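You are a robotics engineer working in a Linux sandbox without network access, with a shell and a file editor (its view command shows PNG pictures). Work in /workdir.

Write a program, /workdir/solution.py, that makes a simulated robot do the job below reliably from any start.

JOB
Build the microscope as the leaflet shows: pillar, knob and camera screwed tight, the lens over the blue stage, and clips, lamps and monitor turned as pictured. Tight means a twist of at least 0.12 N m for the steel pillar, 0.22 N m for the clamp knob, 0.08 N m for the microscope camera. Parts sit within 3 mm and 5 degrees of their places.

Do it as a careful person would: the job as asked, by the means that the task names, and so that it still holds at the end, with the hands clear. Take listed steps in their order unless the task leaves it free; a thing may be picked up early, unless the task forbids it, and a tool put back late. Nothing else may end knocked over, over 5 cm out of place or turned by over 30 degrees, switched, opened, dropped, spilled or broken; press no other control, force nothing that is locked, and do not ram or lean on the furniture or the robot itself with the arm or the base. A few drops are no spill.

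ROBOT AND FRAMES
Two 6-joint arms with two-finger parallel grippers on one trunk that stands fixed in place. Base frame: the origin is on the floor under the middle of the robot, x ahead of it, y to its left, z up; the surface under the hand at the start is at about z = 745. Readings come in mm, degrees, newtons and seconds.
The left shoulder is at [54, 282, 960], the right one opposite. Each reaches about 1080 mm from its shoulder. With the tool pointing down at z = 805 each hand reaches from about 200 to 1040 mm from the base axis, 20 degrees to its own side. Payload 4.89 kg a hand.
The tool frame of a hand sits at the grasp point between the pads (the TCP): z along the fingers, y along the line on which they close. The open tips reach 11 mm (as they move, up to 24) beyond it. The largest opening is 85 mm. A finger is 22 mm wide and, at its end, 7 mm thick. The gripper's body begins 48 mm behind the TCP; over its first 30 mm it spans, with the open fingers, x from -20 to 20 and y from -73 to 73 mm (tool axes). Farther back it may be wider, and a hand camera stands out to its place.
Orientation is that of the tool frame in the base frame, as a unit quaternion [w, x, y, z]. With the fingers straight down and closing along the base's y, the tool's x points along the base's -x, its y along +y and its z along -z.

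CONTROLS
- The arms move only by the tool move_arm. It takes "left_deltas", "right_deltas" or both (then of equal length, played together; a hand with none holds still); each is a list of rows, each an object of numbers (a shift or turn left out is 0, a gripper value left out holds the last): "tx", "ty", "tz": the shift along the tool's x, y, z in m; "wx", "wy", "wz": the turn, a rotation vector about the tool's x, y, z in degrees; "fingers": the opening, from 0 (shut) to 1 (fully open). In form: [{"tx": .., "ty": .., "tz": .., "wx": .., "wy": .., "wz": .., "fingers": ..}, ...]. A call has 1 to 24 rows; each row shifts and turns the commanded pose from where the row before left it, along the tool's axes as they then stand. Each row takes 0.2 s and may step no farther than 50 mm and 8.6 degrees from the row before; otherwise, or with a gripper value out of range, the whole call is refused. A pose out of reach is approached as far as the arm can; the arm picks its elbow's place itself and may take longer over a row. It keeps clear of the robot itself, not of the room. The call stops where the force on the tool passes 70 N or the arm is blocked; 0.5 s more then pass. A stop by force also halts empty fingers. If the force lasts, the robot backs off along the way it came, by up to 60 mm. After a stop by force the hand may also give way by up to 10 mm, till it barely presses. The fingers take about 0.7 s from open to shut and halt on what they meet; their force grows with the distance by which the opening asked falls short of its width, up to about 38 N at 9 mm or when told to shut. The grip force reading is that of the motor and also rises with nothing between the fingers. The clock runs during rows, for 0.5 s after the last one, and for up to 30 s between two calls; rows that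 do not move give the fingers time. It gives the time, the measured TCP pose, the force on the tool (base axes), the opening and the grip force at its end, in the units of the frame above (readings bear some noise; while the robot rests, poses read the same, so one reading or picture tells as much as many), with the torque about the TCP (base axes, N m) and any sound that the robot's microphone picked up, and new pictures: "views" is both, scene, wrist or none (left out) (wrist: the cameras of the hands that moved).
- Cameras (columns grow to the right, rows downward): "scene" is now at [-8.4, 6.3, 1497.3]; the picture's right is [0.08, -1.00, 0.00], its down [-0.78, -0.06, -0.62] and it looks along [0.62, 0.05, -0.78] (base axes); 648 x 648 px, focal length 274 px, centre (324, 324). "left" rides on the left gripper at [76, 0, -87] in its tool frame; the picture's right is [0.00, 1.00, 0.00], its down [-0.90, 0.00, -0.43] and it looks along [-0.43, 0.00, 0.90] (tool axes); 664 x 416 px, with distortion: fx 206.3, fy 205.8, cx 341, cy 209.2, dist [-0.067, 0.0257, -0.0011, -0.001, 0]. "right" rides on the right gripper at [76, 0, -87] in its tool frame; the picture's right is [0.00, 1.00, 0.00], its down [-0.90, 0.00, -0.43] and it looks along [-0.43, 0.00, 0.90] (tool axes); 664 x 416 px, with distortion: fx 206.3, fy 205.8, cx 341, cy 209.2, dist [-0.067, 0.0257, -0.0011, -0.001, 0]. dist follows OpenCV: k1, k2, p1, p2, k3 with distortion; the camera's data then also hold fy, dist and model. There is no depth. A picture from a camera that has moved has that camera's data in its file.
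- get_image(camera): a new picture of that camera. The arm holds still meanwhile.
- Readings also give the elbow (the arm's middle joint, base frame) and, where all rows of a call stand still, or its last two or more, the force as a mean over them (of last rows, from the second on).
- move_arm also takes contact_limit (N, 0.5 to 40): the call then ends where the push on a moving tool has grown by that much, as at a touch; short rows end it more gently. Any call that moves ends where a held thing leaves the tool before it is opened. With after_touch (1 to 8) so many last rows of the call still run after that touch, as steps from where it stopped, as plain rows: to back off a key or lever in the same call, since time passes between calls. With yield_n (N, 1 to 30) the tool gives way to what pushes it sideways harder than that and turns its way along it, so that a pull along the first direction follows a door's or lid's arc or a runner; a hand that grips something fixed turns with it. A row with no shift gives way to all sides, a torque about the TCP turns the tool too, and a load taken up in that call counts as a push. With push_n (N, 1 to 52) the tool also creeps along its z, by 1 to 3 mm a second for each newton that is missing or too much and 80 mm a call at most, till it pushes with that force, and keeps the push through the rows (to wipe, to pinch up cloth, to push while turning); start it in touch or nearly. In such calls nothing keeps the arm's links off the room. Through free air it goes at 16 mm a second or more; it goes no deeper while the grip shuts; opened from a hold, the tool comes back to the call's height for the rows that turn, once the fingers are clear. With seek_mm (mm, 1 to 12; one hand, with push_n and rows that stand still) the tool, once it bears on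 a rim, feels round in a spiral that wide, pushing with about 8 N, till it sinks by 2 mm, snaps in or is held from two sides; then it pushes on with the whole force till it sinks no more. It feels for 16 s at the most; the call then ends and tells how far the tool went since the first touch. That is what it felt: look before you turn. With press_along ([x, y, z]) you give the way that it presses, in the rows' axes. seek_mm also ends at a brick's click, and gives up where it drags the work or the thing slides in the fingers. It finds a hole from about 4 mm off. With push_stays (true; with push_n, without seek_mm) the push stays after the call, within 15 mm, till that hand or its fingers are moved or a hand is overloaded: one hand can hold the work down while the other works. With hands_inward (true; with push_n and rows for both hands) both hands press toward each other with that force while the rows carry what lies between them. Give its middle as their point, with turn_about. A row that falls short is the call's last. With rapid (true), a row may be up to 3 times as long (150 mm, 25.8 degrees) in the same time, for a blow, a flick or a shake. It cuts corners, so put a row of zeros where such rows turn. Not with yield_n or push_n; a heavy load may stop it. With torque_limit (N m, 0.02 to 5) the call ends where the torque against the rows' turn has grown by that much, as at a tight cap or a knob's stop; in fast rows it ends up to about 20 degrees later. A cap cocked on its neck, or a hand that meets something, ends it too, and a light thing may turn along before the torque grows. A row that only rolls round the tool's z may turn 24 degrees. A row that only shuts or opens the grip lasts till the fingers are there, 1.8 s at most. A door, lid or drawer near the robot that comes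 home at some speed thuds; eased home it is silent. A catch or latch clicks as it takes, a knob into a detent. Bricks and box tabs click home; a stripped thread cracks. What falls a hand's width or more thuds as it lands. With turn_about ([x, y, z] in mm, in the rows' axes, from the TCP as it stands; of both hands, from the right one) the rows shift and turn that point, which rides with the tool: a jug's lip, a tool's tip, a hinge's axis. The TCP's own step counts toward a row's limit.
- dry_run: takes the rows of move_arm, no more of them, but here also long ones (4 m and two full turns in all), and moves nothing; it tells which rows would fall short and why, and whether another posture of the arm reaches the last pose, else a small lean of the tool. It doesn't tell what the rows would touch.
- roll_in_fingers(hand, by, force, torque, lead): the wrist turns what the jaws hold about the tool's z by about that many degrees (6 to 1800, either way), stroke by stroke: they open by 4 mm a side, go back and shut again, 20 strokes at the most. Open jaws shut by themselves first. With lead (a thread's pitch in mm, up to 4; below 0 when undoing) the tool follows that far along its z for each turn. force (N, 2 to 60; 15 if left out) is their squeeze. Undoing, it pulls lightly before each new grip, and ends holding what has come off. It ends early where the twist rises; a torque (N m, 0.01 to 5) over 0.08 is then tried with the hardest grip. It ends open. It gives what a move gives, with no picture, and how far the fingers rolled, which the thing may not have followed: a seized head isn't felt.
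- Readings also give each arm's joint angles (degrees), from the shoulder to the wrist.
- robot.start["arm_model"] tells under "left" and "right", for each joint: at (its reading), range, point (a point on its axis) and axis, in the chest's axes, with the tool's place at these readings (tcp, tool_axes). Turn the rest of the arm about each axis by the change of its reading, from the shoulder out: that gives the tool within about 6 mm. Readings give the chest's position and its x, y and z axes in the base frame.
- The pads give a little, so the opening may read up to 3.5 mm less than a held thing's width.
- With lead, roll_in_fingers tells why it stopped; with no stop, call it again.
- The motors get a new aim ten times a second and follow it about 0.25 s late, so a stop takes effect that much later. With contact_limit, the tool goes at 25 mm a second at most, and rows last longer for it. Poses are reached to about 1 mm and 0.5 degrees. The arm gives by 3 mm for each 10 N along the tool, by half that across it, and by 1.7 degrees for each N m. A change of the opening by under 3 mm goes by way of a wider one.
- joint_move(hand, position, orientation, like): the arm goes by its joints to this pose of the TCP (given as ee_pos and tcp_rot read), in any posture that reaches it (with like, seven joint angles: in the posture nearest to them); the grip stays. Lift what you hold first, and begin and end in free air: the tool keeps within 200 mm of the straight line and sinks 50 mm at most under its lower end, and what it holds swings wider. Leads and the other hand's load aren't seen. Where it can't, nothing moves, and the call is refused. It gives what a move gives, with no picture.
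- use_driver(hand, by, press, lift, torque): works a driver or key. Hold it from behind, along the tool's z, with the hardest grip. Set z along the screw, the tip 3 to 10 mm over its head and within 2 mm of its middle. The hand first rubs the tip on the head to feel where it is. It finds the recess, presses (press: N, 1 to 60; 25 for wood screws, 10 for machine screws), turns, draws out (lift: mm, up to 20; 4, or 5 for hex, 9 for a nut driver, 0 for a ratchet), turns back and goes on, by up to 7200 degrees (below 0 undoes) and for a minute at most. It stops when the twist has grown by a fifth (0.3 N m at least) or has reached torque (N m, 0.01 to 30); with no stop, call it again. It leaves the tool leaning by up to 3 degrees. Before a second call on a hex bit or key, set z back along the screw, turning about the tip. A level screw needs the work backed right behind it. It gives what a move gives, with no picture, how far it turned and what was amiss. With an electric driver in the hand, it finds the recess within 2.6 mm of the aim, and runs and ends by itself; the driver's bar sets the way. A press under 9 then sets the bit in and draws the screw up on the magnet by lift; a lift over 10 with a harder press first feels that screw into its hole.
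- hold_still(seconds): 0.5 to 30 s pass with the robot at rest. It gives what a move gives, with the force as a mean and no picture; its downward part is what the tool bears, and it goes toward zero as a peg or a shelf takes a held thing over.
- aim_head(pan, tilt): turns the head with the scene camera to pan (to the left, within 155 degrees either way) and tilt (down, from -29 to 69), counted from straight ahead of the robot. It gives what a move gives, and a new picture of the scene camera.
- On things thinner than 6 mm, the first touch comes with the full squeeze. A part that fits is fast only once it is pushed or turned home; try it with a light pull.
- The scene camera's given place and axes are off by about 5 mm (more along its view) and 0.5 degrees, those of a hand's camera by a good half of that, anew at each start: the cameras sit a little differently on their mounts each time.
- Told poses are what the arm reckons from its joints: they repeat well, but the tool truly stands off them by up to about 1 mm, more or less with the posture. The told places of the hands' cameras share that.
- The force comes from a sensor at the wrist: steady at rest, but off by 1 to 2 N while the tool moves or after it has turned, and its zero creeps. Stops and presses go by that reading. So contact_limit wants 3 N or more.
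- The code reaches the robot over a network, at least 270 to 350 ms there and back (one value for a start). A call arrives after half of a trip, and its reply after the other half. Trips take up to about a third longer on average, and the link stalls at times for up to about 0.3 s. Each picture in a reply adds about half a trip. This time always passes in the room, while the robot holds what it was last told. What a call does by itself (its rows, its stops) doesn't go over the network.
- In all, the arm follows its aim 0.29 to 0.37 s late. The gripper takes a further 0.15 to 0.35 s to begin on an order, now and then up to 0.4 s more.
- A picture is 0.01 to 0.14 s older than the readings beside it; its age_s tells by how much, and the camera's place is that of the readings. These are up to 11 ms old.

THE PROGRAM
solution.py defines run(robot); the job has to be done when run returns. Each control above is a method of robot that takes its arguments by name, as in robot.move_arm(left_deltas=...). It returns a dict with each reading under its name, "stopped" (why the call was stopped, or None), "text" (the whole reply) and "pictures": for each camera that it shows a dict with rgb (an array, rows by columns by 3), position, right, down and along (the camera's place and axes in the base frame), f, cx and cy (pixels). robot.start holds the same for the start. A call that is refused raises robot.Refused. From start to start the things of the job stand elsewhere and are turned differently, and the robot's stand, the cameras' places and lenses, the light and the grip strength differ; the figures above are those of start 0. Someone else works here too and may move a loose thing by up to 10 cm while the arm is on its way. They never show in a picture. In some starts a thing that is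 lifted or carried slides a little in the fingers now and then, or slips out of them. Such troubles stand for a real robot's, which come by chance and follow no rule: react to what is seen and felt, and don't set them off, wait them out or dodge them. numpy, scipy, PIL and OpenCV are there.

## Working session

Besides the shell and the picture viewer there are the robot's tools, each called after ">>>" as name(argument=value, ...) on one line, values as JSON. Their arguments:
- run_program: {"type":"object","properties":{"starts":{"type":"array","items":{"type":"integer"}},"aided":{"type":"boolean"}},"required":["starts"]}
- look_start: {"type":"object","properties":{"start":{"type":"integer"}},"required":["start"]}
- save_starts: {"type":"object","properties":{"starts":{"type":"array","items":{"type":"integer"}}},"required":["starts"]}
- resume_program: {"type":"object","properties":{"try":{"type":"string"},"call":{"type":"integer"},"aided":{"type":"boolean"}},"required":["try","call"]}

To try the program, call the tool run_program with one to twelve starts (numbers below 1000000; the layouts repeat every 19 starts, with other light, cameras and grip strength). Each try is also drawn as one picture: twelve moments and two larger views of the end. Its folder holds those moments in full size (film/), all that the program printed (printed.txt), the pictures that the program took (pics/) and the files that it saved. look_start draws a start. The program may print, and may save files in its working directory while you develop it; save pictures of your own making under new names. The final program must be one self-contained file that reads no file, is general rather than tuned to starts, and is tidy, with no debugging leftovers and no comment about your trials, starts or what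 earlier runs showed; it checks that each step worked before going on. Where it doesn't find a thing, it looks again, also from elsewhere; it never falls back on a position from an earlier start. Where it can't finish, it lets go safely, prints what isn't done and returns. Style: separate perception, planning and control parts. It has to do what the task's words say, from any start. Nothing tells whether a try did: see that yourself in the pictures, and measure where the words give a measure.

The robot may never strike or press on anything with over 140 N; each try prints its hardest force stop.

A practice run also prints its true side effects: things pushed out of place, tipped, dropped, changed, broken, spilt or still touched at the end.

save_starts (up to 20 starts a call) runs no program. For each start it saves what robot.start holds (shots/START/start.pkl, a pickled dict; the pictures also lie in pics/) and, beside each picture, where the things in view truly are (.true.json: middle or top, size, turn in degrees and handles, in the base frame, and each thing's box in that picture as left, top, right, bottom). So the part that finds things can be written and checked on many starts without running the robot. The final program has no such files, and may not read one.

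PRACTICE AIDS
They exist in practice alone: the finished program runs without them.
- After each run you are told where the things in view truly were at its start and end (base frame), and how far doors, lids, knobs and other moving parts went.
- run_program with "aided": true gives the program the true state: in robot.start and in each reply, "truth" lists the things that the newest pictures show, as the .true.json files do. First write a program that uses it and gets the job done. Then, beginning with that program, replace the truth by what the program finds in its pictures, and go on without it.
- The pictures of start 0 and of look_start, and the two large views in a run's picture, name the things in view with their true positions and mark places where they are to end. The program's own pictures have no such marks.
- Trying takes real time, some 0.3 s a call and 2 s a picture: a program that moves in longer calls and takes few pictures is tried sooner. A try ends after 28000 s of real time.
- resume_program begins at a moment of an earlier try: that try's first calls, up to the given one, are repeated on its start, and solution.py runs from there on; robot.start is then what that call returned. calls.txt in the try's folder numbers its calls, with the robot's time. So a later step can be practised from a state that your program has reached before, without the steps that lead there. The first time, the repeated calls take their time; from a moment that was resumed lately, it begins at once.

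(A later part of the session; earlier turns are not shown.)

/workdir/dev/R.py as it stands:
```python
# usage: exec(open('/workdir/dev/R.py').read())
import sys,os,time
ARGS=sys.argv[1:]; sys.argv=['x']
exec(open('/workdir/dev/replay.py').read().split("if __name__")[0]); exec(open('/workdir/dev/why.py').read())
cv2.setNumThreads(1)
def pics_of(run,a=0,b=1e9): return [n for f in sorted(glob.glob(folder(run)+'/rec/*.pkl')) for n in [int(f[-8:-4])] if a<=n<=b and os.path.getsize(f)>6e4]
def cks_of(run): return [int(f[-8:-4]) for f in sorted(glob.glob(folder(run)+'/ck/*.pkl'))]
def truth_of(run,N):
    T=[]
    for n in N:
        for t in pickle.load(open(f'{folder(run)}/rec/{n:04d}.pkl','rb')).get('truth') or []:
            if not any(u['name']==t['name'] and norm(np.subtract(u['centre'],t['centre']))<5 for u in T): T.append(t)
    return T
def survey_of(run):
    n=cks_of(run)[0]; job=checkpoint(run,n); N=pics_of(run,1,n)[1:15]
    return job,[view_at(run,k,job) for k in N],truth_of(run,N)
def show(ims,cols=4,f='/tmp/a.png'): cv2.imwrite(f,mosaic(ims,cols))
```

```bash
cd /workdir && ls && wc -l src/*.py && ls runs | tail -20 && cat build.py && df -h . | tail -1
```

```text
build.py
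data
dev
pics
runs
shots
solution.py
src
start0
tab.py
   297 src/a_geometry.py
   212 src/b_kit.py
   215 src/c_fit.py
   177 src/d_search.py
   390 src/e_world.py
    73 src/f_kinematics.py
   109 src/g_paths.py
   243 src/h_holds.py
   160 src/i_arm.py
   175 src/j_lookout.py
   338 src/k_fitter.py
   170 src/l_job.py
  2559 total
016_start55
016_start56
017_start49
018_start49
019_start57
019_start58
019_start62
019_start65
019_start69
019_start71
019_start73
019_start75
020_start59
020_start60
020_start63
020_start77
020_start81
020_start84
020_start92
020_start94
import glob,sys
s=''.join(open(f).read() for f in sorted(glob.glob('/workdir/src/*.py')))
if '--dev' in sys.argv: s+=open('/workdir/dev/wrap.py').read().replace("exec(open('/workdir/dev/hooks.py').read())",open('/workdir/dev/hooks.py').read())
for a in sys.argv[1:]:
    if a.endswith('.py'): s+=open(a).read()
compile(s,'solution.py','exec'); open('/workdir/solution.py','w').write(s); print(s.count('\n'),'lines')
/dev/vda        252G  6.4G   75G   8% /
```

```bash
cd /workdir && cat dev/t_survey.py && cat dev/hooks.py | head -150
```

```text
exec(open('/workdir/dev/R.py').read())
_say=lambda *a:0
for run in ARGS:
    job=checkpoint(run,cks_of(run)[1]); w=job.world; N=pics_of(run,1,60)[1:15]; V=[view_at(run,k,job) for k in N]; T=_S['robot'].truth=truth_of(run,N[-1:]+N)
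    w.things=[t for t in w.things if not t.kind.grips]; t0=time.time(); r=w.take_stock(V)
    _print(run,'%.0fs'%(time.time()-t0),[k.name for k in w.missing()],*[_tr(t)+';' for t in r if t.score<0.42 or min(norm(t.middle-u['centre']) for u in T if u['name'].endswith(t.kind.name))>3.5])
_log=open('trace.txt','w') if _os.path.basename(_os.getcwd())!='workdir' else _sys.stdout
_print=print
def _say(*a): _print('%4d'%(_S['robot'].n-1),*a,file=_log,flush=True)
_said=[]
def print(*a,**k):
    s=str(a[0])
    if _log is _sys.stdout or not s.startswith(('Mishap','Not done')) or s.startswith('Not done') and not _said: _print(*a,**k)
    if s.startswith('Not done'): _said.append(s)
    if _log is not _sys.stdout: _say('!!',*a)
def _plan(p): return 'none' if not p else '%s lean%.0f w%d costs %.1f %.1f %.1f open %d %d'%(p.arm.side,p.hold.lean,p.hold.width,p.hold.cost,p.take.cost,p.leave.cost,p.take.opening,p.leave.opening)
_hook(Job,'advance',lambda j,s,*a:(_ck(j,s),_say('== ',s.kind.name,'cpu%.0f'%_tm.process_time()) if not j.world.built_in(s) else None))
_hook(World,'take_stock',None,lambda m,r,w,*a:_say('stock',*[_tr(t)+';' for t in r if len(r)<5 or t.score<0.45],'missing',[k.name for k in w.missing()]))
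_hook(None,'calibrate',None,lambda m,r,v,b:_say('calib',_d(np.eye(4),v[0].camera.offset),r[:3,3],'%.1f'%heading(r[:3,0])))
_hook(Lookout,'examine',lambda l,t,*a:t.pose,lambda m,r,l,t,*a:_say('examine',_tr(t)))
_hook(World,'confirm',lambda w,t,v:t.pose,lambda m,r,w,t,v:_say('confirm',_tr(t),_d(m,t.pose)))
_hook(World,'track',lambda w,t,v:t.pose,lambda m,r,w,t,v:_say('  track',t.kind.name,'%.2f'%t.score,_d(m,t.pose)) if _sys._getframe(2).f_code.co_name not in('track','track_seated') else None)
_hook(World,'track_seated',None,lambda m,r,w,t,v:_say('seated',_tr(t),'off seat',_d(w.seat(t.slot),t.pose)))
_hook(None,'pose_in_hand',None,lambda m,r,l,g,v:_say('  in hand %.2f'%agreement(l.at(r),[v]),_d(l.pose,r,v.hand.pose@shift(z=10))))
_hook(Fitter,'workable',lambda *a:_tm.process_time(),lambda m,r,*a:_say('plan',_plan(r),'%.1fs'%(_tm.process_time()-m)))
_hook(Fitter,'lower',lambda f,arm,*a:arm.force,lambda m,r,f,arm,*a:_say('lowered %.1f'%r,'force',arm.force-m))
_hook(Fitter,'swivel',lambda f,t,a,*x:_say('swivel %.1f'%a))
_hook(Fitter,'set_down',lambda *a:_say('set down'))
_hook(Arm,'pinch',lambda a,w:a.force,lambda m,r,a,w:_say('pinch',w,a.opening,a.force-m))
_hook(Arm,'creep',lambda a,*x:a.force,lambda m,r,a,g,*x:None if r else _say('  touch %.1f short'%gap(a.pose,g)[0],a.force-m))
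_hook(Arm,'seek',lambda a,*x:a.pose,lambda m,r,a,*x:_say('  SEEK',(a.pose-m)[:3,3]))
_hook(Arm,'roll',lambda a,*x:a.pose,lambda m,r,a,*x:_say('roll',r,_S['robot'].last.get('fingers rolled'),(a.pose-m)[:3,3]))
_hook(Arm,'press_and_twist',lambda a,f:a.torque[2],lambda m,r,a,f:_say('twist %.2f push %.0f'%(r-m,f)))
_hook(Job,'complete',lambda j,s,*a:setattr(j,'_n',getattr(j,'_n',0)+1))
_hook(Lookout,'survey',lambda l:_say('SURVEY'))
_hook(Fitter,'unload',lambda *a:_say('UNLOAD'))
_hook(Fitter,'make_room',lambda *a:_say('MAKE ROOM'))
_seen=[]
def _events(m,r,arm,*a):
    T=getattr(_S['robot'],'truth',[])
    if arm.load: _S['held']=(arm.load.kind.name,_S['robot'].pics)
    for t in T:
        same=[u for u in _seen if u['name']==t['name']]
        if any(norm(np.subtract(u['centre'],t['centre']))<2.5 and abs(wrap(u['yaw']-t['yaw']))<(3 if t['name'][-3:] in('ase','arm','lip','amp','ard','tor') else 999) for u in same): continue
        free=[u for u in same if not any(v['name']==u['name'] and v is not t and norm(np.subtract(u['centre'],v['centre']))<2.5 for v in T)]
        if len(same)<(2 if t['name'][-4:] in ('clip','lamp') else 1) or not free: _seen.append(t); continue
        u=min(free,key=lambda u:norm(np.subtract(u['centre'],t['centre']))); _seen.remove(u); _seen.append(t)
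        h=_S.get('held',('?',0))
        if not (h[0]==t['name'] and _S['robot'].pics-h[1]<3): _say('  MOVED',t['name'],np.subtract(t['centre'],u['centre']),'yaw',wrap(t['yaw']-u['yaw']),'tilt',u['tilt'],t['tilt'])
_hook(Arm,'picture',None,_events)
```

```bash
cd /workdir && export OMP_NUM_THREADS=1 && ls runs && (timeout 500 python3 dev/t_survey.py 20_59 20_60 20_63 20_77 20_81 20_84 20_92 20_94 > /tmp/s1.txt 2>&1 & timeout 500 python3 dev/t_survey.py 19_57 19_58 19_62 19_65 19_69 19_71 19_73 19_75 > /tmp/s2.txt 2>&1; wait; cat /tmp/s1.txt /tmp/s2.txt | cut -c1-400)
```

```text
002_start1
003_start0
004_start0
005_start0
006_start0
007_start0
008_start0
009_start0
010_start0
011_start20
011_start21
011_start22
011_start23
011_start24
011_start25
011_start26
011_start27
011_start28
012_start19
012_start29
012_start30
012_start31
012_start32
012_start33
012_start34
012_start35
012_start36
012_start37
013_start0
014_start46
014_start50
014_start52
015_start38
015_start39
015_start40
015_start41
015_start42
015_start43
015_start44
015_start45
016_start47
016_start48
016_start49
016_start51
016_start53
016_start54
016_start55
016_start56
017_start49
018_start49
019_start57
019_start58
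019_start62
019_start65
019_start69
019_start71
019_start73
019_start75
020_start59
020_start60
020_start63
020_start77
020_start81
020_start84
020_start92
020_start94
20_59 26s []
20_60 22s []
20_63 27s []
20_77 32s []
20_81 37s []
20_84 50s []  stage clip sc0.30 tilt90 err[-0.8  1.   0.4] truetilt90;
20_92 24s []
20_94 25s []
19_57 29s []
19_58 96s []  focus arm sc0.59 tilt0 err[-1.9 -0.8  3.1] truetilt0 dyaw0.8;  stage plate sc0.57 tilt8 err[-3.1 -0.8  6. ] truetilt0;  brass washer sc0.58 tilt0 err[-2.2  4.2  0.4] truetilt0;  zoom lens sc0.39 tilt85 err[0.1 0.4 1.7] truetilt85;  spacer sleeve sc0.56 tilt0 err[-1.3 -3.7  0.5] truetilt0;  clamp knob sc0.53 tilt0 err[-3.7  1.   0.5] truetilt0;  spot lamp sc0.50 tilt90 err[-2.4  0.5  
19_62 115s []  small monitor sc0.41 tilt0 err[-1.3 -1.6  1. ] truetilt0 dyaw0.2;  stage plate sc0.54 tilt7 err[-1.6 -2.8 -2.1] truetilt0;  brass washer sc0.50 tilt0 err[-2.7 -3.8 -0.2] truetilt0;  zoom lens sc0.33 tilt0 err[ 0.6 -0.4  1. ] truetilt0;  spacer sleeve sc0.34 tilt0 err[-5.3 -2.1 -0.3] truetilt0;  spot lamp sc0.40 tilt90 err[-3.3 -4.1 -0.8] truetilt90;  spot lamp sc0.36 tilt103 err[-1.
19_65 60s []  stage clip sc0.31 tilt90 err[-0.4 -0.3  0.4] truetilt90;
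19_69 28s []
19_71 28s []
19_73 26s []
19_75 95s []  focus arm sc0.46 tilt0 err[-3.6  0.7  7.8] truetilt0 dyaw-0.5;  microscope camera sc0.36 tilt90 err[-0.3 -1.6  9.3] truetilt0 dyaw-1.1;  stage plate sc0.61 tilt1 err[0.1 0.8 4.4] truetilt0;  brass washer sc0.54 tilt4 err[0.  1.2 4.7] truetilt0;  zoom lens sc0.37 tilt2 err[-3.7 -1.3  9.2] truetilt0;  spot lamp sc0.44 tilt91 err[0.8 0.8 4.2] truetilt90;  spot lamp sc0.41 tilt90 err[ 0.
```

```bash
cd /workdir && python3 build.py --dev
```

```text
2661 lines
```

>>> run_program(starts=[82,103,61,64,72,74,67,70], aided=true)

```text
start 82: the program ran to its end; ended at 3015 s after 999 calls; force stops 0; side effects: none; picture: runs/021_start82/film.png
truly, at the start (base frame, mm): microscope base middle [371.0, -36.0, 764.0], turned 98.0 degrees; stage plate middle [331.0, 360.0, 766.0], turned -98.0 degrees; stage clip middle [355.0, 243.0, 764.0], turned 86.0 degrees; spot lamp middle [577.0, 275.0, 759.0], turned 80.0 degrees; stage clip middle [470.0, 102.0, 754.0], turned -178.0 degrees; spot lamp middle [565.0, 318.0, 759.0], turned 35.0 degrees; spacer sleeve middle [291.0, -314.0, 800.0], turned 16.0 degrees; focus arm middle [321.0, -416.0, 775.0], turned -167.0 degrees; brass washer middle [317.0, 256.0, 764.0], turned -98.0 degrees; zoom lens middle [522.0, -291.0, 801.0], turned -18.0 degrees; small monitor middle [525.0, 288.0, 814.0], turned -98.0 degrees; steel pillar middle [485.0, -222.0, 828.0], turned -80.0 degrees; clamp knob middle [557.0, 20.0, 754.0], turned -23.0 degrees; microscope camera middle [439.0, -356.0, 778.0], turned -172.0 degrees; microscope leaflet middle [710.0, -72.0, 878.0], turned -94.0 degrees; parts board middle [405.0, -323.0, 756.0], turned -80.0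 degrees
truly, at the end (base frame, mm): microscope base middle [371.0, -36.0, 764.0], turned 98.0 degrees; stage plate middle [395.0, -33.0, 767.0], turned -155.0 degrees; stage clip middle [389.0, 4.0, 773.0], turned -81.0 degrees; spot lamp middle [345.0, 14.0, 803.0], turned -44.0 degrees; stage clip middle [401.0, -70.0, 773.0], turned 97.0 degrees; spot lamp middle [361.0, -93.0, 803.0], turned 58.0 degrees; spacer sleeve middle [296.0, -48.0, 817.0], turned 54.0 degrees; focus arm middle [343.0, -10.0, 882.0], turned 98.0 degrees; brass washer middle [295.0, -48.0, 903.0], turned -139.0 degrees; zoom lens middle [395.0, -35.0, 870.0], turned -10.0 degrees; small monitor middle [285.0, 30.0, 935.0], turned 98.0 degrees; steel pillar middle [296.0, -48.0, 845.0], turned -38.0 degrees; clamp knob middle [296.0, -48.0, 914.0], turned -44.0 degrees; microscope camera middle [395.0, -34.0, 935.0], turned -157.0 degrees; parts board middle [405.0, -323.0, 756.0], turned -80.0 degrees; peg board middle [416.0, 293.0, 759.0], turned -98.0 degrees
END calls 1000 pictures 182 real 1946 cpu 199 mem 303

start 103: the program ran to its end; ended at 3230 s after 1172 calls; force stops 0; side effects: none; picture: runs/021_start103/film.png
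truly, at the start (base frame, mm): microscope base middle [585.0, -18.0, 764.0], turned -96.0 degrees; stage plate middle [557.0, 271.0, 766.0], turned -91.0 degrees; stage clip middle [542.0, 89.0, 765.0], turned 179.0 degrees; spot lamp middle [483.0, 329.0, 758.0], turned -153.0 degrees; stage clip middle [883.0, 182.0, 754.0], turned 123.0 degrees; spot lamp middle [656.0, 319.0, 759.0], turned -4.0 degrees; spacer sleeve middle [754.0, -82.0, 790.0], turned -177.0 degrees; focus arm middle [809.0, -432.0, 779.0], turned -145.0 degrees; brass washer middle [555.0, 166.0, 764.0], turned -91.0 degrees; zoom lens middle [488.0, -212.0, 791.0], turned -155.0 degrees; small monitor middle [758.0, 222.0, 814.0], turned -91.0 degrees; steel pillar middle [799.0, -242.0, 828.0], turned -92.0 degrees; clamp knob middle [631.0, -193.0, 760.0], turned -153.0 degrees; microscope camera middle [610.0, -262.0, 778.0], turned 11.0 degrees; parts board middle [699.0, -324.0, 756.0], turned -92.0 degrees; peg board middle [648.0, 214.0, 759.0], turned -91.0 degrees
truly, at the end (base frame, mm): microscope base middle [585.0, -18.0, 764.0], turned -96.0 degrees; stage plate middle [561.0, -16.0, 767.0], turned -122.0 degrees; stage clip middle [557.0, -53.0, 773.0], turned 84.0 degrees; spot lamp middle [597.0, -74.0, 803.0], turned 121.0 degrees; stage clip middle [565.0, 21.0, 773.0], turned -96.0 degrees; spot lamp middle [610.0, 33.0, 803.0], turned -134.0 degrees; spacer sleeve middle [661.0, -27.0, 817.0], turned -172.0 degrees; focus arm middle [605.0, -51.0, 880.0], turned -96.0 degrees; brass washer middle [661.0, -27.0, 904.0], turned -100.0 degrees; zoom lens middle [488.0, -212.0, 791.0], turned -155.0 degrees; small monitor middle [758.0, 222.0, 814.0], turned -91.0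 degrees; steel pillar middle [660.0, -27.0, 845.0], turned -67.0 degrees; clamp knob middle [631.0, -193.0, 760.0], turned -153.0 degrees; microscope camera middle [610.0, -262.0, 778.0], turned 11.0 degrees; peg board middle [648.0, 214.0, 759.0], turned -91.0 degrees; parts board middle [699.0, -324.0, 756.0], turned -92.0 degrees
Not done: the clamp knob is not in its place.
END calls 1173 pictures 254 real 2274 cpu 478 mem 307

start 61: the program ran to its end; ended at 2427 s after 812 calls; force stops 0; side effects: none; picture: runs/021_start61/film.png
truly, at the start (base frame, mm): microscope base middle [412.0, 32.0, 764.0], turned -61.0 degrees; stage plate middle [346.0, 370.0, 766.0], turned -87.0 degrees; stage clip middle [698.0, 339.0, 754.0], turned 157.0 degrees; spot lamp middle [394.0, 205.0, 759.0], turned -76.0 degrees; stage clip middle [431.0, 414.0, 764.0], turned -83.0 degrees; spot lamp middle [499.0, 233.0, 763.0], turned -174.0 degrees; spacer sleeve middle [627.0, 26.0, 790.0], turned -116.0 degrees; focus arm middle [505.0, -458.0, 765.0], turned -22.0 degrees; brass washer middle [350.0, 265.0, 764.0], turned -87.0 degrees; zoom lens middle [581.0, -263.0, 801.0], turned -56.0 degrees; small monitor middle [549.0, 334.0, 814.0], turned -87.0 degrees; steel pillar middle [560.0, -140.0, 828.0], turned -90.0 degrees; clamp knob middle [296.0, -213.0, 754.0], turned 41.0 degrees; microscope camera middle [624.0, -134.0, 769.0], turned -134.0 degrees; peg board middle [440.0, 319.0, 759.0], turned -87.0 degrees; microscope leaflet middle [777.0, 33.0, 878.0], turned -90.0 degrees
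truly, at the end (base frame, mm): microscope base middle [412.0, 32.0, 764.0], turned -61.0 degrees; stage plate middle [391.0, 20.0, 767.0], turned -136.0 degrees; stage clip middle [373.0, 53.0, 773.0], turned -61.0 degrees; spot lamp middle [455.0, -6.0, 803.0], turned 157.0 degrees; stage clip middle [410.0, -12.0, 773.0], turned 120.0 degrees; spot lamp middle [402.0, 88.0, 803.0], turned -98.0 degrees; spacer sleeve middle [478.0, 69.0, 817.0], turned -109.0 degrees; focus arm middle [448.0, 17.0, 882.0], turned -61.0 degrees; brass washer middle [479.0, 69.0, 903.0], turned -114.0 degrees; zoom lens middle [391.0, 21.0, 870.0], turned -38.0 degrees; small monitor middle [516.0, 1.0, 935.0], turned -61.0 degrees; clamp knob middle [478.0, 69.0, 914.0], turned 39.0 degrees; microscope camera middle [391.0, 21.0, 934.0], turned -135.0 degrees; peg board middle [440.0, 319.0, 759.0], turned -87.0 degrees; parts board middle [462.0, -225.0, 756.0], turned -90.0 degrees
END calls 813 pictures 152 real 1752 cpu 199 mem 295

start 64: the program ran to its end; ended at 2617 s after 908 calls; force stops 0; side effects: none; picture: runs/021_start64/film.png
truly, at the start (base frame, mm): microscope base middle [522.0, 29.0, 764.0], turned -101.0 degrees; stage plate middle [399.0, 402.0, 766.0], turned -87.0 degrees; stage clip middle [474.0, 264.0, 764.0], turned 1.0 degrees; spot lamp middle [542.0, 394.0, 763.0], turned -77.0 degrees; stage clip middle [499.0, 168.0, 754.0], turned -141.0 degrees; spot lamp middle [288.0, 294.0, 753.0], turned 178.0 degrees; spacer sleeve middle [675.0, -291.0, 760.0], turned 90.0 degrees; focus arm middle [457.0, -251.0, 775.0], turned -167.0 degrees; brass washer middle [405.0, 297.0, 764.0], turned -87.0 degrees; zoom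 lens middle [665.0, -387.0, 791.0], turned -176.0 degrees; small monitor middle [603.0, 368.0, 814.0], turned -87.0 degrees; steel pillar middle [581.0, -132.0, 828.0], turned -90.0 degrees; clamp knob middle [283.0, -145.0, 754.0], turned 31.0 degrees; microscope camera middle [318.0, 85.0, 768.0], turned 38.0 degrees; microscope leaflet middle [762.0, 29.0, 878.0], turned -90.0 degrees; peg board middle [494.0, 352.0, 759.0], turned -87.0 degrees
truly, at the end (base frame, mm): microscope base middle [523.0, 28.0, 764.0], turned -101.0 degrees; stage plate middle [499.0, 33.0, 767.0], turned -132.0 degrees; stage clip middle [492.0, -4.0, 773.0], turned 80.0 degrees; spot lamp middle [551.0, 78.0, 803.0], turned -139.0 degrees; stage clip middle [506.0, 70.0, 773.0], turned -102.0 degrees; spot lamp middle [531.0, -28.0, 803.0], turned 118.0 degrees; spacer sleeve middle [597.0, 14.0, 817.0], turned 44.0 degrees; focus arm middle [540.0, -6.0, 881.0], turned -101.0 degrees; brass washer middle [598.0, 14.0, 903.0], turned -116.0 degrees; zoom lens middle [500.0, 33.0, 870.0], turned -164.0 degrees; small monitor middle [582.0, -63.0, 935.0], turned -101.0 degrees; clamp knob middle [597.0, 14.0, 914.0], turned 3.0 degrees; microscope camera middle [500.0, 33.0, 934.0], turned -8.0 degrees; peg board middle [494.0, 352.0, 759.0], turned -87.0 degrees; parts board middle [484.0, -217.0, 756.0], turned -90.0 degrees
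END calls 909 pictures 172 real 1777 cpu 169 mem 298

start 72: the program ran to its end; ended at 2668 s after 914 calls; force stops 0; side effects: none; picture: runs/021_start72/film.png
truly, at the start (base frame, mm): microscope base middle [590.0, -25.0, 764.0], turned -85.0 degrees; stage plate middle [475.0, 366.0, 766.0], turned -95.0 degrees; stage clip middle [591.0, 355.0, 764.0], turned 1.0 degrees; spot lamp middle [587.0, 164.0, 760.0], turned -10.0 degrees; stage clip middle [618.0, 233.0, 764.0], turned 31.0 degrees; spot lamp middle [580.0, 275.0, 763.0], turned 161.0 degrees; spacer sleeve middle [795.0, -258.0, 790.0], turned -130.0 degrees; focus arm middle [474.0, -316.0, 775.0], turned 137.0 degrees; brass washer middle [466.0, 261.0, 764.0], turned -95.0 degrees; zoom lens middle [611.0, -383.0, 801.0], turned 18.0 degrees; small monitor middle [673.0, 304.0, 814.0], turned -95.0 degrees; steel pillar middle [625.0, -197.0, 828.0], turned -92.0 degrees; clamp knob middle [495.0, 134.0, 754.0], turned -62.0 degrees; microscope camera middle [423.0, -4.0, 768.0], turned -36.0 degrees; peg board middle [563.0, 303.0, 759.0], turned -95.0 degrees; parts board middle [526.0, -279.0, 756.0], turned -92.0 degrees
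truly, at the end (base frame, mm): microscope base middle [590.0, -25.0, 764.0], turned -85.0 degrees; stage plate middle [566.0, -26.0, 767.0], turned -170.0 degrees; stage clip middle [569.0, -64.0, 773.0], turned 94.0 degrees; spot lamp middle [613.0, -77.0, 803.0], turned 135.0 degrees; stage clip middle [563.0, 10.0, 773.0], turned -84.0 degrees; spot lamp middle [604.0, 30.0, 803.0], turned -122.0 degrees; spacer sleeve middle [666.0, -18.0, 817.0], turned -104.0 degrees; focus arm middle [616.0, -52.0, 881.0], turned -85.0 degrees; brass washer middle [666.0, -18.0, 903.0], turned -118.0 degrees; zoom lens middle [566.0, -26.0, 870.0], turned 26.0 degrees; small monitor middle [671.0, -96.0, 935.0], turned -85.0 degrees; clamp knob middle [665.0, -18.0, 914.0], turned -101.0 degrees; microscope camera middle [566.0, -26.0, 934.0], turned -69.0 degrees; peg board middle [563.0, 303.0, 759.0], turned -95.0 degrees; parts board middle [526.0, -279.0, 756.0], turned -92.0 degrees
END calls 915 pictures 172 real 1795 cpu 172 mem 295

start 74: the program ran to its end; ended at 2846 s after 1004 calls; force stops 0; side effects: none; picture: runs/021_start74/film.png
truly, at the start (base frame, mm): microscope base middle [617.0, -25.0, 764.0], turned -1.0 degrees; stage plate middle [470.0, 270.0, 766.0], turned -90.0 degrees; stage clip middle [725.0, 358.0, 754.0], turned 24.0 degrees; spot lamp middle [411.0, 242.0, 759.0], turned -131.0 degrees; stage clip middle [411.0, 12.0, 754.0], turned 140.0 degrees; spot lamp middle [542.0, 173.0, 763.0], turned -169.0 degrees; spacer sleeve middle [437.0, -245.0, 800.0], turned -60.0 degrees; focus arm middle [667.0, -517.0, 772.0], turned -8.0 degrees; brass washer middle [470.0, 165.0, 764.0], turned -90.0 degrees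; zoom lens middle [634.0, -171.0, 791.0], turned 88.0 degrees; small monitor middle [672.0, 225.0, 814.0], turned -90.0 degrees; steel pillar middle [635.0, -282.0, 828.0], turned -94.0 degrees; clamp knob middle [454.0, -90.0, 754.0], turned 74.0 degrees; microscope camera middle [765.0, -378.0, 768.0], turned 37.0 degrees; parts board middle [533.0, -360.0, 756.0], turned -94.0 degrees; peg board middle [563.0, 215.0, 759.0], turned -90.0 degrees
truly, at the end (base frame, mm): microscope base middle [617.0, -25.0, 764.0], turned -1.0 degrees; stage plate middle [617.0, -49.0, 767.0], turned -111.0 degrees; stage clip middle [654.0, -50.0, 773.0], turned 180.0 degrees; spot lamp middle [671.0, -7.0, 803.0], turned -144.0 degrees; stage clip middle [579.0, -48.0, 773.0], turned -1.0 degrees; spot lamp middle [564.0, -5.0, 803.0], turned -38.0 degrees; spacer sleeve middle [618.0, 51.0, 817.0], turned -44.0 degrees; focus arm middle [647.0, -1.0, 882.0], turned -1.0 degrees; brass washer middle [618.0, 52.0, 903.0], turned -85.0 degrees; zoom lens middle [616.0, -48.0, 870.0], turned 73.0 degrees; small monitor middle [696.0, 50.0, 935.0], turned -2.0 degrees; clamp knob middle [618.0, 51.0, 914.0], turned 59.0 degrees; microscope camera middle [616.0, -48.0, 935.0], turned 45.0 degrees; parts board middle [533.0, -360.0, 756.0], turned -93.0 degrees; peg board middle [563.0, 215.0, 759.0], turned -90.0 degrees
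END calls 1005 pictures 187 real 1899 cpu 193 mem 296

start 67: the program ran to its end; ended at 2748 s after 928 calls; force stops 0; side effects: none; picture: runs/021_start67/film.png
truly, at the start (base frame, mm): microscope base middle [461.0, -31.0, 764.0], turned -90.0 degrees; stage plate middle [421.0, 330.0, 766.0], turned -99.0 degrees; stage clip middle [318.0, 256.0, 754.0], turned 122.0 degrees; spot lamp middle [466.0, 188.0, 763.0], turned 19.0 degrees; stage clip middle [556.0, 121.0, 756.0], turned -94.0 degrees; spot lamp middle [621.0, 333.0, 764.0], turned 171.0 degrees; spacer sleeve middle [387.0, -154.0, 790.0], turned -149.0 degrees; focus arm middle [462.0, -444.0, 775.0], turned 149.0 degrees; brass washer middle [405.0, 226.0, 764.0], turned -99.0 degrees; zoom lens middle [759.0, -346.0, 791.0], turned -33.0 degrees; small monitor middle [614.0, 254.0, 814.0], turned -99.0 degrees; steel pillar middle [560.0, -240.0, 828.0], turned -90.0 degrees; clamp knob middle [680.0, -323.0, 754.0], turned 104.0 degrees; microscope camera middle [277.0, -257.0, 768.0], turned -113.0 degrees; parts board middle [463.0, -325.0, 756.0], turned -90.0 degrees; peg board middle [504.0, 261.0, 759.0], turned -99.0 degrees
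truly, at the end (base frame, mm): microscope base middle [461.0, -31.0, 764.0], turned -90.0 degrees; stage plate middle [437.0, -31.0, 767.0], turned -138.0 degrees; stage clip middle [438.0, -69.0, 773.0], turned 91.0 degrees; spot lamp middle [480.0, 22.0, 803.0], turned -126.0 degrees; stage clip middle [437.0, 6.0, 773.0], turned -90.0 degrees; spot lamp middle [480.0, -86.0, 803.0], turned 129.0 degrees; spacer sleeve middle [537.0, -31.0, 817.0], turned -136.0 degrees; focus arm middle [486.0, -62.0, 881.0], turned -90.0 degrees; brass washer middle [537.0, -31.0, 903.0], turned -116.0 degrees; zoom lens middle [438.0, -31.0, 870.0], turned -20.0 degrees; small monitor middle [538.0, -109.0, 935.0], turned -90.0 degrees; steel pillar middle [537.0, -31.0, 845.0], turned -68.0 degrees; clamp knob middle [537.0, -31.0, 914.0], turned 115.0 degrees; microscope camera middle [438.0, -31.0, 934.0], turned -118.0 degrees; parts board middle [463.0, -325.0, 756.0], turned -90.0 degrees; peg board middle [504.0, 262.0, 759.0], turned -99.0 degrees
END calls 929 pictures 174 real 1860 cpu 182 mem 295

start 70: the program ran to its end; ended at 2734 s after 943 calls; force stops 0; side effects: none; picture: runs/021_start70/film.png
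truly, at the start (base frame, mm): microscope base middle [531.0, 15.0, 764.0], turned 112.0 degrees; stage plate middle [480.0, 339.0, 766.0], turned -97.0 degrees; stage clip middle [554.0, 391.0, 764.0], turned 54.0 degrees; spot lamp middle [701.0, 68.0, 753.0], turned -9.0 degrees; stage clip middle [625.0, 198.0, 764.0], turned -57.0 degrees; spot lamp middle [733.0, 300.0, 755.0], turned 114.0 degrees; spacer sleeve middle [697.0, -42.0, 790.0], turned -45.0 degrees; focus arm middle [532.0, -377.0, 775.0], turned -16.0 degrees; brass washer middle [468.0, 234.0, 764.0], turned -97.0 degrees; zoom lens middle [406.0, -216.0, 791.0], turned 55.0 degrees; small monitor middle [675.0, 270.0, 814.0], turned -97.0 degrees; steel pillar middle [697.0, -205.0, 828.0], turned -87.0 degrees; clamp knob middle [694.0, -307.0, 764.0], turned 15.0 degrees; microscope camera middle [790.0, -379.0, 767.0], turned 89.0 degrees; parts board middle [604.0, -295.0, 756.0], turned -87.0 degrees; peg board middle [566.0, 273.0, 759.0], turned -97.0 degrees
truly, at the end (base frame, mm): microscope base middle [531.0, 14.0, 764.0], turned 112.0 degrees; stage plate middle [553.0, 23.0, 767.0], turned -133.0 degrees; stage clip middle [539.0, 58.0, 773.0], turned -67.0 degrees; spot lamp middle [533.0, -43.0, 803.0], turned 75.0 degrees; stage clip middle [567.0, -11.0, 773.0], turned 110.0 degrees; spot lamp middle [493.0, 58.0, 803.0], turned -29.0 degrees; spacer sleeve middle [460.0, -14.0, 817.0], turned -30.0 degrees; focus arm middle [498.0, 33.0, 882.0], turned 111.0 degrees; brass washer middle [460.0, -15.0, 903.0], turned -123.0 degrees; zoom lens middle [554.0, 21.0, 870.0], turned 45.0 degrees; small monitor middle [432.0, 59.0, 935.0], turned 111.0 degrees; clamp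 knob middle [460.0, -14.0, 914.0], turned 34.0 degrees; microscope camera middle [554.0, 22.0, 935.0], turned -22.0 degrees; peg board middle [565.0, 273.0, 759.0], turned -97.0 degrees; parts board middle [604.0, -295.0, 756.0], turned -87.0 degrees
END calls 944 pictures 179 real 1847 cpu 186 mem 297
```

```bash
cd /workdir && for s in 82 61 64 72 74 67 70; do echo "--- $s"; grep "!!\|swivel\|ROOM" runs/021_start$s/trace.txt | cut -c1-160; done; echo; grep -n "== \|!!" runs/021_start103/trace.txt | cut -c1-160
```

```text
--- 82
 272 swivel -14.8
 323 !! Mishap: the spot lamp slid in the fingers.
 400 swivel -29.7
 691 swivel 1.6
 820 swivel 1.0
 909 swivel -3.2
 999 !! END calls 1000 pictures 182 real 1946 cpu 199 mem 303
--- 61
 569 swivel 2.0
 696 swivel 1.5
 812 !! END calls 813 pictures 152 real 1752 cpu 199 mem 295
--- 64
  71 !! Mishap: the stage plate slipped out of the fingers.
 234 swivel 58.1
 628 swivel 1.2
 756 swivel 1.7
 908 !! END calls 909 pictures 172 real 1777 cpu 169 mem 298
--- 72
  70 !! Mishap: the stage plate slipped out of the fingers.
 152 swivel -11.6
 286 swivel 29.8
 648 swivel 1.2
 914 !! END calls 915 pictures 172 real 1795 cpu 172 mem 295
--- 74
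 199 swivel 14.6
 282 !! Mishap: the spot lamp slid in the fingers.
 303 swivel 18.7
 325 swivel -2.9
 355 swivel 2.9
 564 swivel 6.2
 641 !! Mishap: the clamp knob was not where it had been seen.
 714 swivel 2.0
 860 swivel 1.9
1004 !! END calls 1005 pictures 187 real 1899 cpu 193 mem 296
--- 67
 266 !! Mishap: the spot lamp slid in the fingers.
 289 swivel -10.2
 542 !! Mishap: the clamp knob was not where it had been seen.
 610 swivel 1.2
 737 swivel 2.1
 835 swivel 2.6
 928 !! END calls 929 pictures 174 real 1860 cpu 182 mem 295
--- 70
 124 swivel 4.8
 145 swivel -4.6
 241 swivel -36.4
 303 swivel -79.2
 324 swivel 4.5
 789 swivel 1.5
 943 !! END calls 944 pictures 179 real 1847 cpu 186 mem 297

1:   2 ==  stage plate cpu1
20:  91 ==  stage clip cpu100
32: 130 ==  stage clip cpu104
53: 157 !! Mishap: the stage clip slid in the fingers.
54: 158 ==  stage clip cpu118
59: 168 ==  stage clip cpu119
79: 305 !! Mishap: the stage clip was not where it had been seen.
80: 306 ==  stage clip cpu332
144: 346 ==  stage clip cpu371
153: 374 ==  stage clip cpu374
164: 411 ==  spot lamp cpu378
181: 472 ==  spot lamp cpu384
191: 501 ==  spot lamp cpu390
211: 587 ==  steel pillar cpu400
231: 648 ==  spacer sleeve cpu406
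242: 689 ==  focus arm cpu410
254: 730 ==  brass washer cpu415
267: 778 !! Mishap: the brass washer was not on its seat.
268: 779 ==  brass washer cpu420
280: 823 !! Mishap: the brass washer was not on its seat.
281: 824 ==  brass washer cpu426
287: 830 !! Mishap: there is no way to take the brass washer.
288: 831 ==  brass washer cpu427
298: 858 !! Mishap: the brass washer slipped out of the fingers.
301: 877 !! Mishap: the brass washer was not on its seat.
302: 878 ==  brass washer cpu433
308: 885 !! Mishap: there is no way to take the brass washer.
309: 886 ==  brass washer cpu435
318: 974 ==  brass washer cpu450
324: 981 !! Mishap: there is no way to take the brass washer.
325: 982 ==  brass washer cpu451
330:1001 !! Mishap: the fingers did not close on the brass washer as they should.
331:1002 ==  brass washer cpu453
337:1008 !! Mishap: there is no way to take the brass washer.
338:1009 ==  brass washer cpu454
347:1098 ==  brass washer cpu471
359:1142 !! Mishap: the brass washer was not on its seat.
360:1143 ==  brass washer cpu476
371:1172 !! Not done: the clamp knob is not in its place.
372:1172 !! Not done: the zoom lens is not in its place.
373:1172 !! Not done: the microscope camera is not in its place.
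374:1172 !! Not done: the small monitor is not in its place.
375:1172 !! END calls 1173 pictures 254 real 2274 cpu 478 mem 307
```

```bash
cd /workdir && sed -n '231,372p' runs/021_start103/trace.txt | cut -c1-200
```

```text
 648 ==  spacer sleeve cpu406
 655 examine  spacer sleeve sc0.56 tilt0 err[-1.6 -0.2 -0.5] truetilt0
 657 plan right lean15 w30 costs 0.2 0.0 0.0 open 42 42 0.9s
 662 confirm  spacer sleeve sc0.76 tilt0 err[-2.  -0.1 -1. ] truetilt0 [-0.4 0.1 -0.5 -0. -0. 0. ]
 667 pinch 30 29.0 [0.3 0.  0.1]
 672   in hand 0.57 [-1. 0.1 1.4 -0. 3.6 -0. ]
 672   track steel pillar 0.07 [-0.6 -0.9 0. 0. -0. 0.1]
 674   in hand 0.60 [-0.2 0.1 -0. -0. 0.1 -0. ]
 674   track steel pillar 0.38 [ 0.3 0.2 0.1 -0. -0. -0. ]
 680 lowered 2.4 force [-4.2 -0.8  5.9]
 689 seated  spacer sleeve sc0.64 tilt0 err[-1.4 -0.3 -0.7] truetilt0 off seat [ 0.4 -0.1 0.4 0. 0. 105. ]
 689 ==  focus arm cpu410
 698 examine  focus arm sc0.63 tilt11 err[-0.9  0.4 -0.1] truetilt11 dyaw-0.3
 700 plan right lean0 w40 costs 0.5 0.0 0.0 open 52 52 0.1s
 704 confirm  focus arm sc0.69 tilt11 err[-1.4  0.5  0.2] truetilt11 dyaw-0.4 [-0.6 0. 0.3 -0. 0. -0.2]
 709 pinch 40 39.6 [0.2 0.  0.2]
 714   in hand 0.61 [ 0.4 0.4 0. -0.2 -0.1 -0.4]
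 714   track steel pillar 0.00 [ 0.4 -0. -0.1 0. 0. 0.1]
 716   in hand 0.63 [-0.2 0.3 -0. -0.1 -0.2 0. ]
 716   track steel pillar 0.17 [-0.3 -0. 0. 0. -0. -0.1]
 721   touch 2.9 short [-0.3 -0.3  0.2]
 721 lowered 1.4 force [-1.2  0.1  0.3]
 730 seated  focus arm sc0.55 tilt0 err[-0.7 -0.5 -0.1] truetilt2 dyaw-0.2 off seat [ 0.4 -0.1 -0.8 0. -0. 0.2]
 730 ==  brass washer cpu415
 740 examine  brass washer sc0.77 tilt0 err[-1.6 -0.1  0.7] truetilt0
 742 plan left lean0 w34 costs 0.0 0.0 0.0 open 46 46 0.2s
 747 confirm  brass washer sc0.77 tilt0 err[-1.6 -0.1  0.9] truetilt0 [ 0.1 -0. 0.2 0. -0. -0. ]
 752 pinch 34 33.7 [-0.1  0.2  0.3]
 756   in hand 0.62 [-0.1 0. -0. -0. -0.1 -0. ]
 756   track focus arm 0.63 [-0.5 -0.1 0.5 0. -0. 0.3]
 758   in hand 0.58 [ 0.2 0.1 0. -0. 0. -0. ]
 758   track focus arm 0.60 [ 0.1 0.2 0. -0. -0. -0. ]
 760   touch 3.4 short [-0.3 -0.1  1.2]
 760 lowered 4.2 force [-0.3 -0.1  1.2]
 768 seated  brass washer sc0.63 tilt0 err[-1.5  0.   0.2] truetilt2 off seat [ 0. -0. 2.7 0. -0. -16. ]
 778 seated  brass washer sc0.62 tilt0 err[-1.6  0.  -0.2] truetilt2 off seat [ 0.2 0. 2.6 0. -0. -16. ]
 778 !! Mishap: the brass washer was not on its seat.
 779 ==  brass washer cpu420
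 786 examine  brass washer sc0.54 tilt4 err[-1.6  0.1  0.3] truetilt2
 788 plan left lean0 w34 costs 0.0 0.0 0.0 open 46 46 0.1s
 792 confirm  brass washer sc0.73 tilt4 err[-1.7  0.2  0.1] truetilt2 [-0.1 0.1 -0.1 0. 0. -0. ]
 797 pinch 34 34.0 [-0.4 -0.5  4.7]
 801   in hand 0.65 [-0.4 -0. 1.7 0. 1.8 -0. ]
 801   track focus arm 0.64 [ 0. -0. 0.7 -0. -0. 0.2]
 803   in hand 0.62 [-0.1 0. 0. -0. -0.1 0. ]
 803   track focus arm 0.61 [ 0.1 -0.1 0.2 -0. -0. -0. ]
 805 lowered 1.7 force [0.3 0.5 3.2]
 813 seated  brass washer sc0.61 tilt0 err[-1.6 -0.1 -0.2] truetilt2 off seat [ 0. -0. 2.3 0. -0. -4.8]
 823 seated  brass washer sc0.70 tilt0 err[-1.5 -0.1  0. ] truetilt2 off seat [ 0.1 -0.2 2.6 0. -0. -4.8]
 823 !! Mishap: the brass washer was not on its seat.
 824 ==  brass washer cpu426
 830 examine  brass washer sc0.59 tilt5 err[-1.5 -0.1 -0.1] truetilt2
 830 plan none 0.1s
 830 plan none 0.3s
 830 plan none 0.0s
 830 plan none 0.0s
 830 !! Mishap: there is no way to take the brass washer.
 831 ==  brass washer cpu427
 838 examine  brass washer sc0.59 tilt3 err[-1.6  0.1  0.1] truetilt2
 840 plan left lean0 w34 costs 0.0 0.0 0.0 open 46 46 0.1s
 844 confirm  brass washer sc0.75 tilt3 err[-1.6  0.1  0.1] truetilt2 [-0.1 0.1 -0.1 -0. 0. -0. ]
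 849 pinch 34 33.3 [-0.5  0.1  4.1]
 853   in hand 0.65 [-0.1 0. 1.7 -0. 1.9 0. ]
 853   track focus arm 0.61 [-0. 0. 0.7 -0. -0. -0.2]
 855   in hand 0.59 [ 0.3 0. -0. -0. 0.1 0. ]
 855   track focus arm 0.61 [ 0.1 0.1 -0. -0. -0. -0.1]
 857   touch 14.0 short [2.3 4.6 0.6]
 858 !! Mishap: the brass washer slipped out of the fingers.
 867 seated  brass washer sc0.66 tilt0 err[-1.6 -0.8  0.4] truetilt2 off seat [ 0.1 0.2 2.9 0. 0. -22.4]
 877 seated  brass washer sc0.65 tilt0 err[-1.7 -0.7  0.3] truetilt2 off seat [ 0.2 0.4 2.9 0. 0. -22.4]
 877 !! Mishap: the brass washer was not on its seat.
 878 ==  brass washer cpu433
 885 examine  brass washer sc0.64 tilt3 err[-1.6 -0.4 -0. ] truetilt2
 885 plan none 0.0s
 885 plan none 0.3s
 885 plan none 0.0s
 885 plan none 0.0s
 885 !! Mishap: there is no way to take the brass washer.
 886 ==  brass washer cpu435
 886 MAKE ROOM
 894 stock missing ['brass washer']
 907 stock missing ['brass washer']
 921 stock missing ['brass washer']
 933 stock missing ['brass washer']
 947 stock missing ['brass washer']
 960 stock missing ['brass washer']
 974 stock missing ['brass washer']
 974 ==  brass washer cpu450
 981 examine  brass washer sc0.54 tilt7 err[-0.9  0.3  0.3] truetilt2
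 981 plan none 0.0s
 981 plan none 0.3s
 981 plan none 0.0s
 981 plan none 0.0s
 981 !! Mishap: there is no way to take the brass washer.
 982 ==  brass washer cpu451
 988 examine  brass washer sc0.55 tilt2 err[-1.5 -0.8  0.1] truetilt2
 990 plan right lean0 w34 costs 0.0 0.0 0.0 open 46 46 0.1s
 995 confirm  brass washer sc0.77 tilt2 err[-1.7 -0.8  0.1] truetilt2 [-0.1 -0. -0. -0. -0. -0. ]
1000 pinch 34 39.3 [-0.4  0.   0. ]
1001 !! Mishap: the fingers did not close on the brass washer as they should.
1002 ==  brass washer cpu453
1008 examine  brass washer sc0.59 tilt4 err[-0.8 -0.8  0.1] truetilt2
1008 plan none 0.0s
1008 plan none 0.3s
1008 plan none 0.0s
1008 plan none 0.0s
1008 !! Mishap: there is no way to take the brass washer.
1009 ==  brass washer cpu454
1009 MAKE ROOM
1017 stock missing ['brass washer']
1029 stock missing ['brass washer']
1043 stock missing ['brass washer']
1055 stock missing ['brass washer']
1070 stock missing ['brass washer']
1083 stock missing ['brass washer']
1098 stock missing ['brass washer']
1098 ==  brass washer cpu471
1104 examine  brass washer sc0.61 tilt1 err[-0.8 -0.4  0. ] truetilt2
1106 plan left lean0 w34 costs 0.0 0.0 0.0 open 46 46 0.1s
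1111 confirm  brass washer sc0.74 tilt1 err[-0.7 -0.4  0. ] truetilt2 [ 0.1 0. 0. 0. -0. 0. ]
1116 pinch 34 34.0 [-0.8  0.   3.5]
1120   in hand 0.61 [ 0.1 0. 3.4 -0. -0.7 -0. ]
1120   track focus arm 0.62 [ 0.2 -0.3 0.3 0. -0. -0.2]
1122   in hand 0.57 [ 0. 0. -0. -0. -0. -0.]
1122   track focus arm 0.60 [ 0.2 0.2 0.3 0. -0. 0.1]
1124 lowered 0.7 force [0.3 1.  2.3]
1132 seated  brass washer sc0.64 tilt0 err[-1.  -0.1 -0.1] truetilt2 off seat [-0.3 0.1 2.2 -0. 0. 34.9]
1142 seated  brass washer sc0.69 tilt0 err[-1.3 -0.  -0. ] truetilt2 off seat [-0.4 0.2 2.4 -0. 0. 34.9]
1142 !! Mishap: the brass washer was not on its seat.
1143 ==  brass washer cpu476
1149 examine  brass washer sc0.63 tilt4 err[-1.4  0.   0.3] truetilt2
1151 plan left lean0 w34 costs 0.0 0.0 0.0 open 46 46 0.1s
1155 confirm  brass washer sc0.77 tilt4 err[-1.4  0.2  0.3] truetilt2 [ 0. 0.2 -0.1 0. -0. 0. ]
1160 pinch 34 34.0 [-0.2 -2.8  2. ]
1164   in hand 0.65 [-0.4 0. 1. 0. 2.3 -0. ]
1164   track focus arm 0.65 [ 0.1 0.1 0.4 -0. -0. -0.3]
1166   in hand 0.63 [ 0.2 0. -0. 0. 0.1 -0. ]
1166   track focus arm 0.60 [ 0. -0.1 0.1 -0. -0. -0. ]
1168   touch 2.3 short [-1.1  0.   0.4]
1168 lowered 3.1 force [-1.1  0.   0.4]
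1172 !! Not done: the clamp knob is not in its place.
1172 !! Not done: the zoom lens is not in its place.
```

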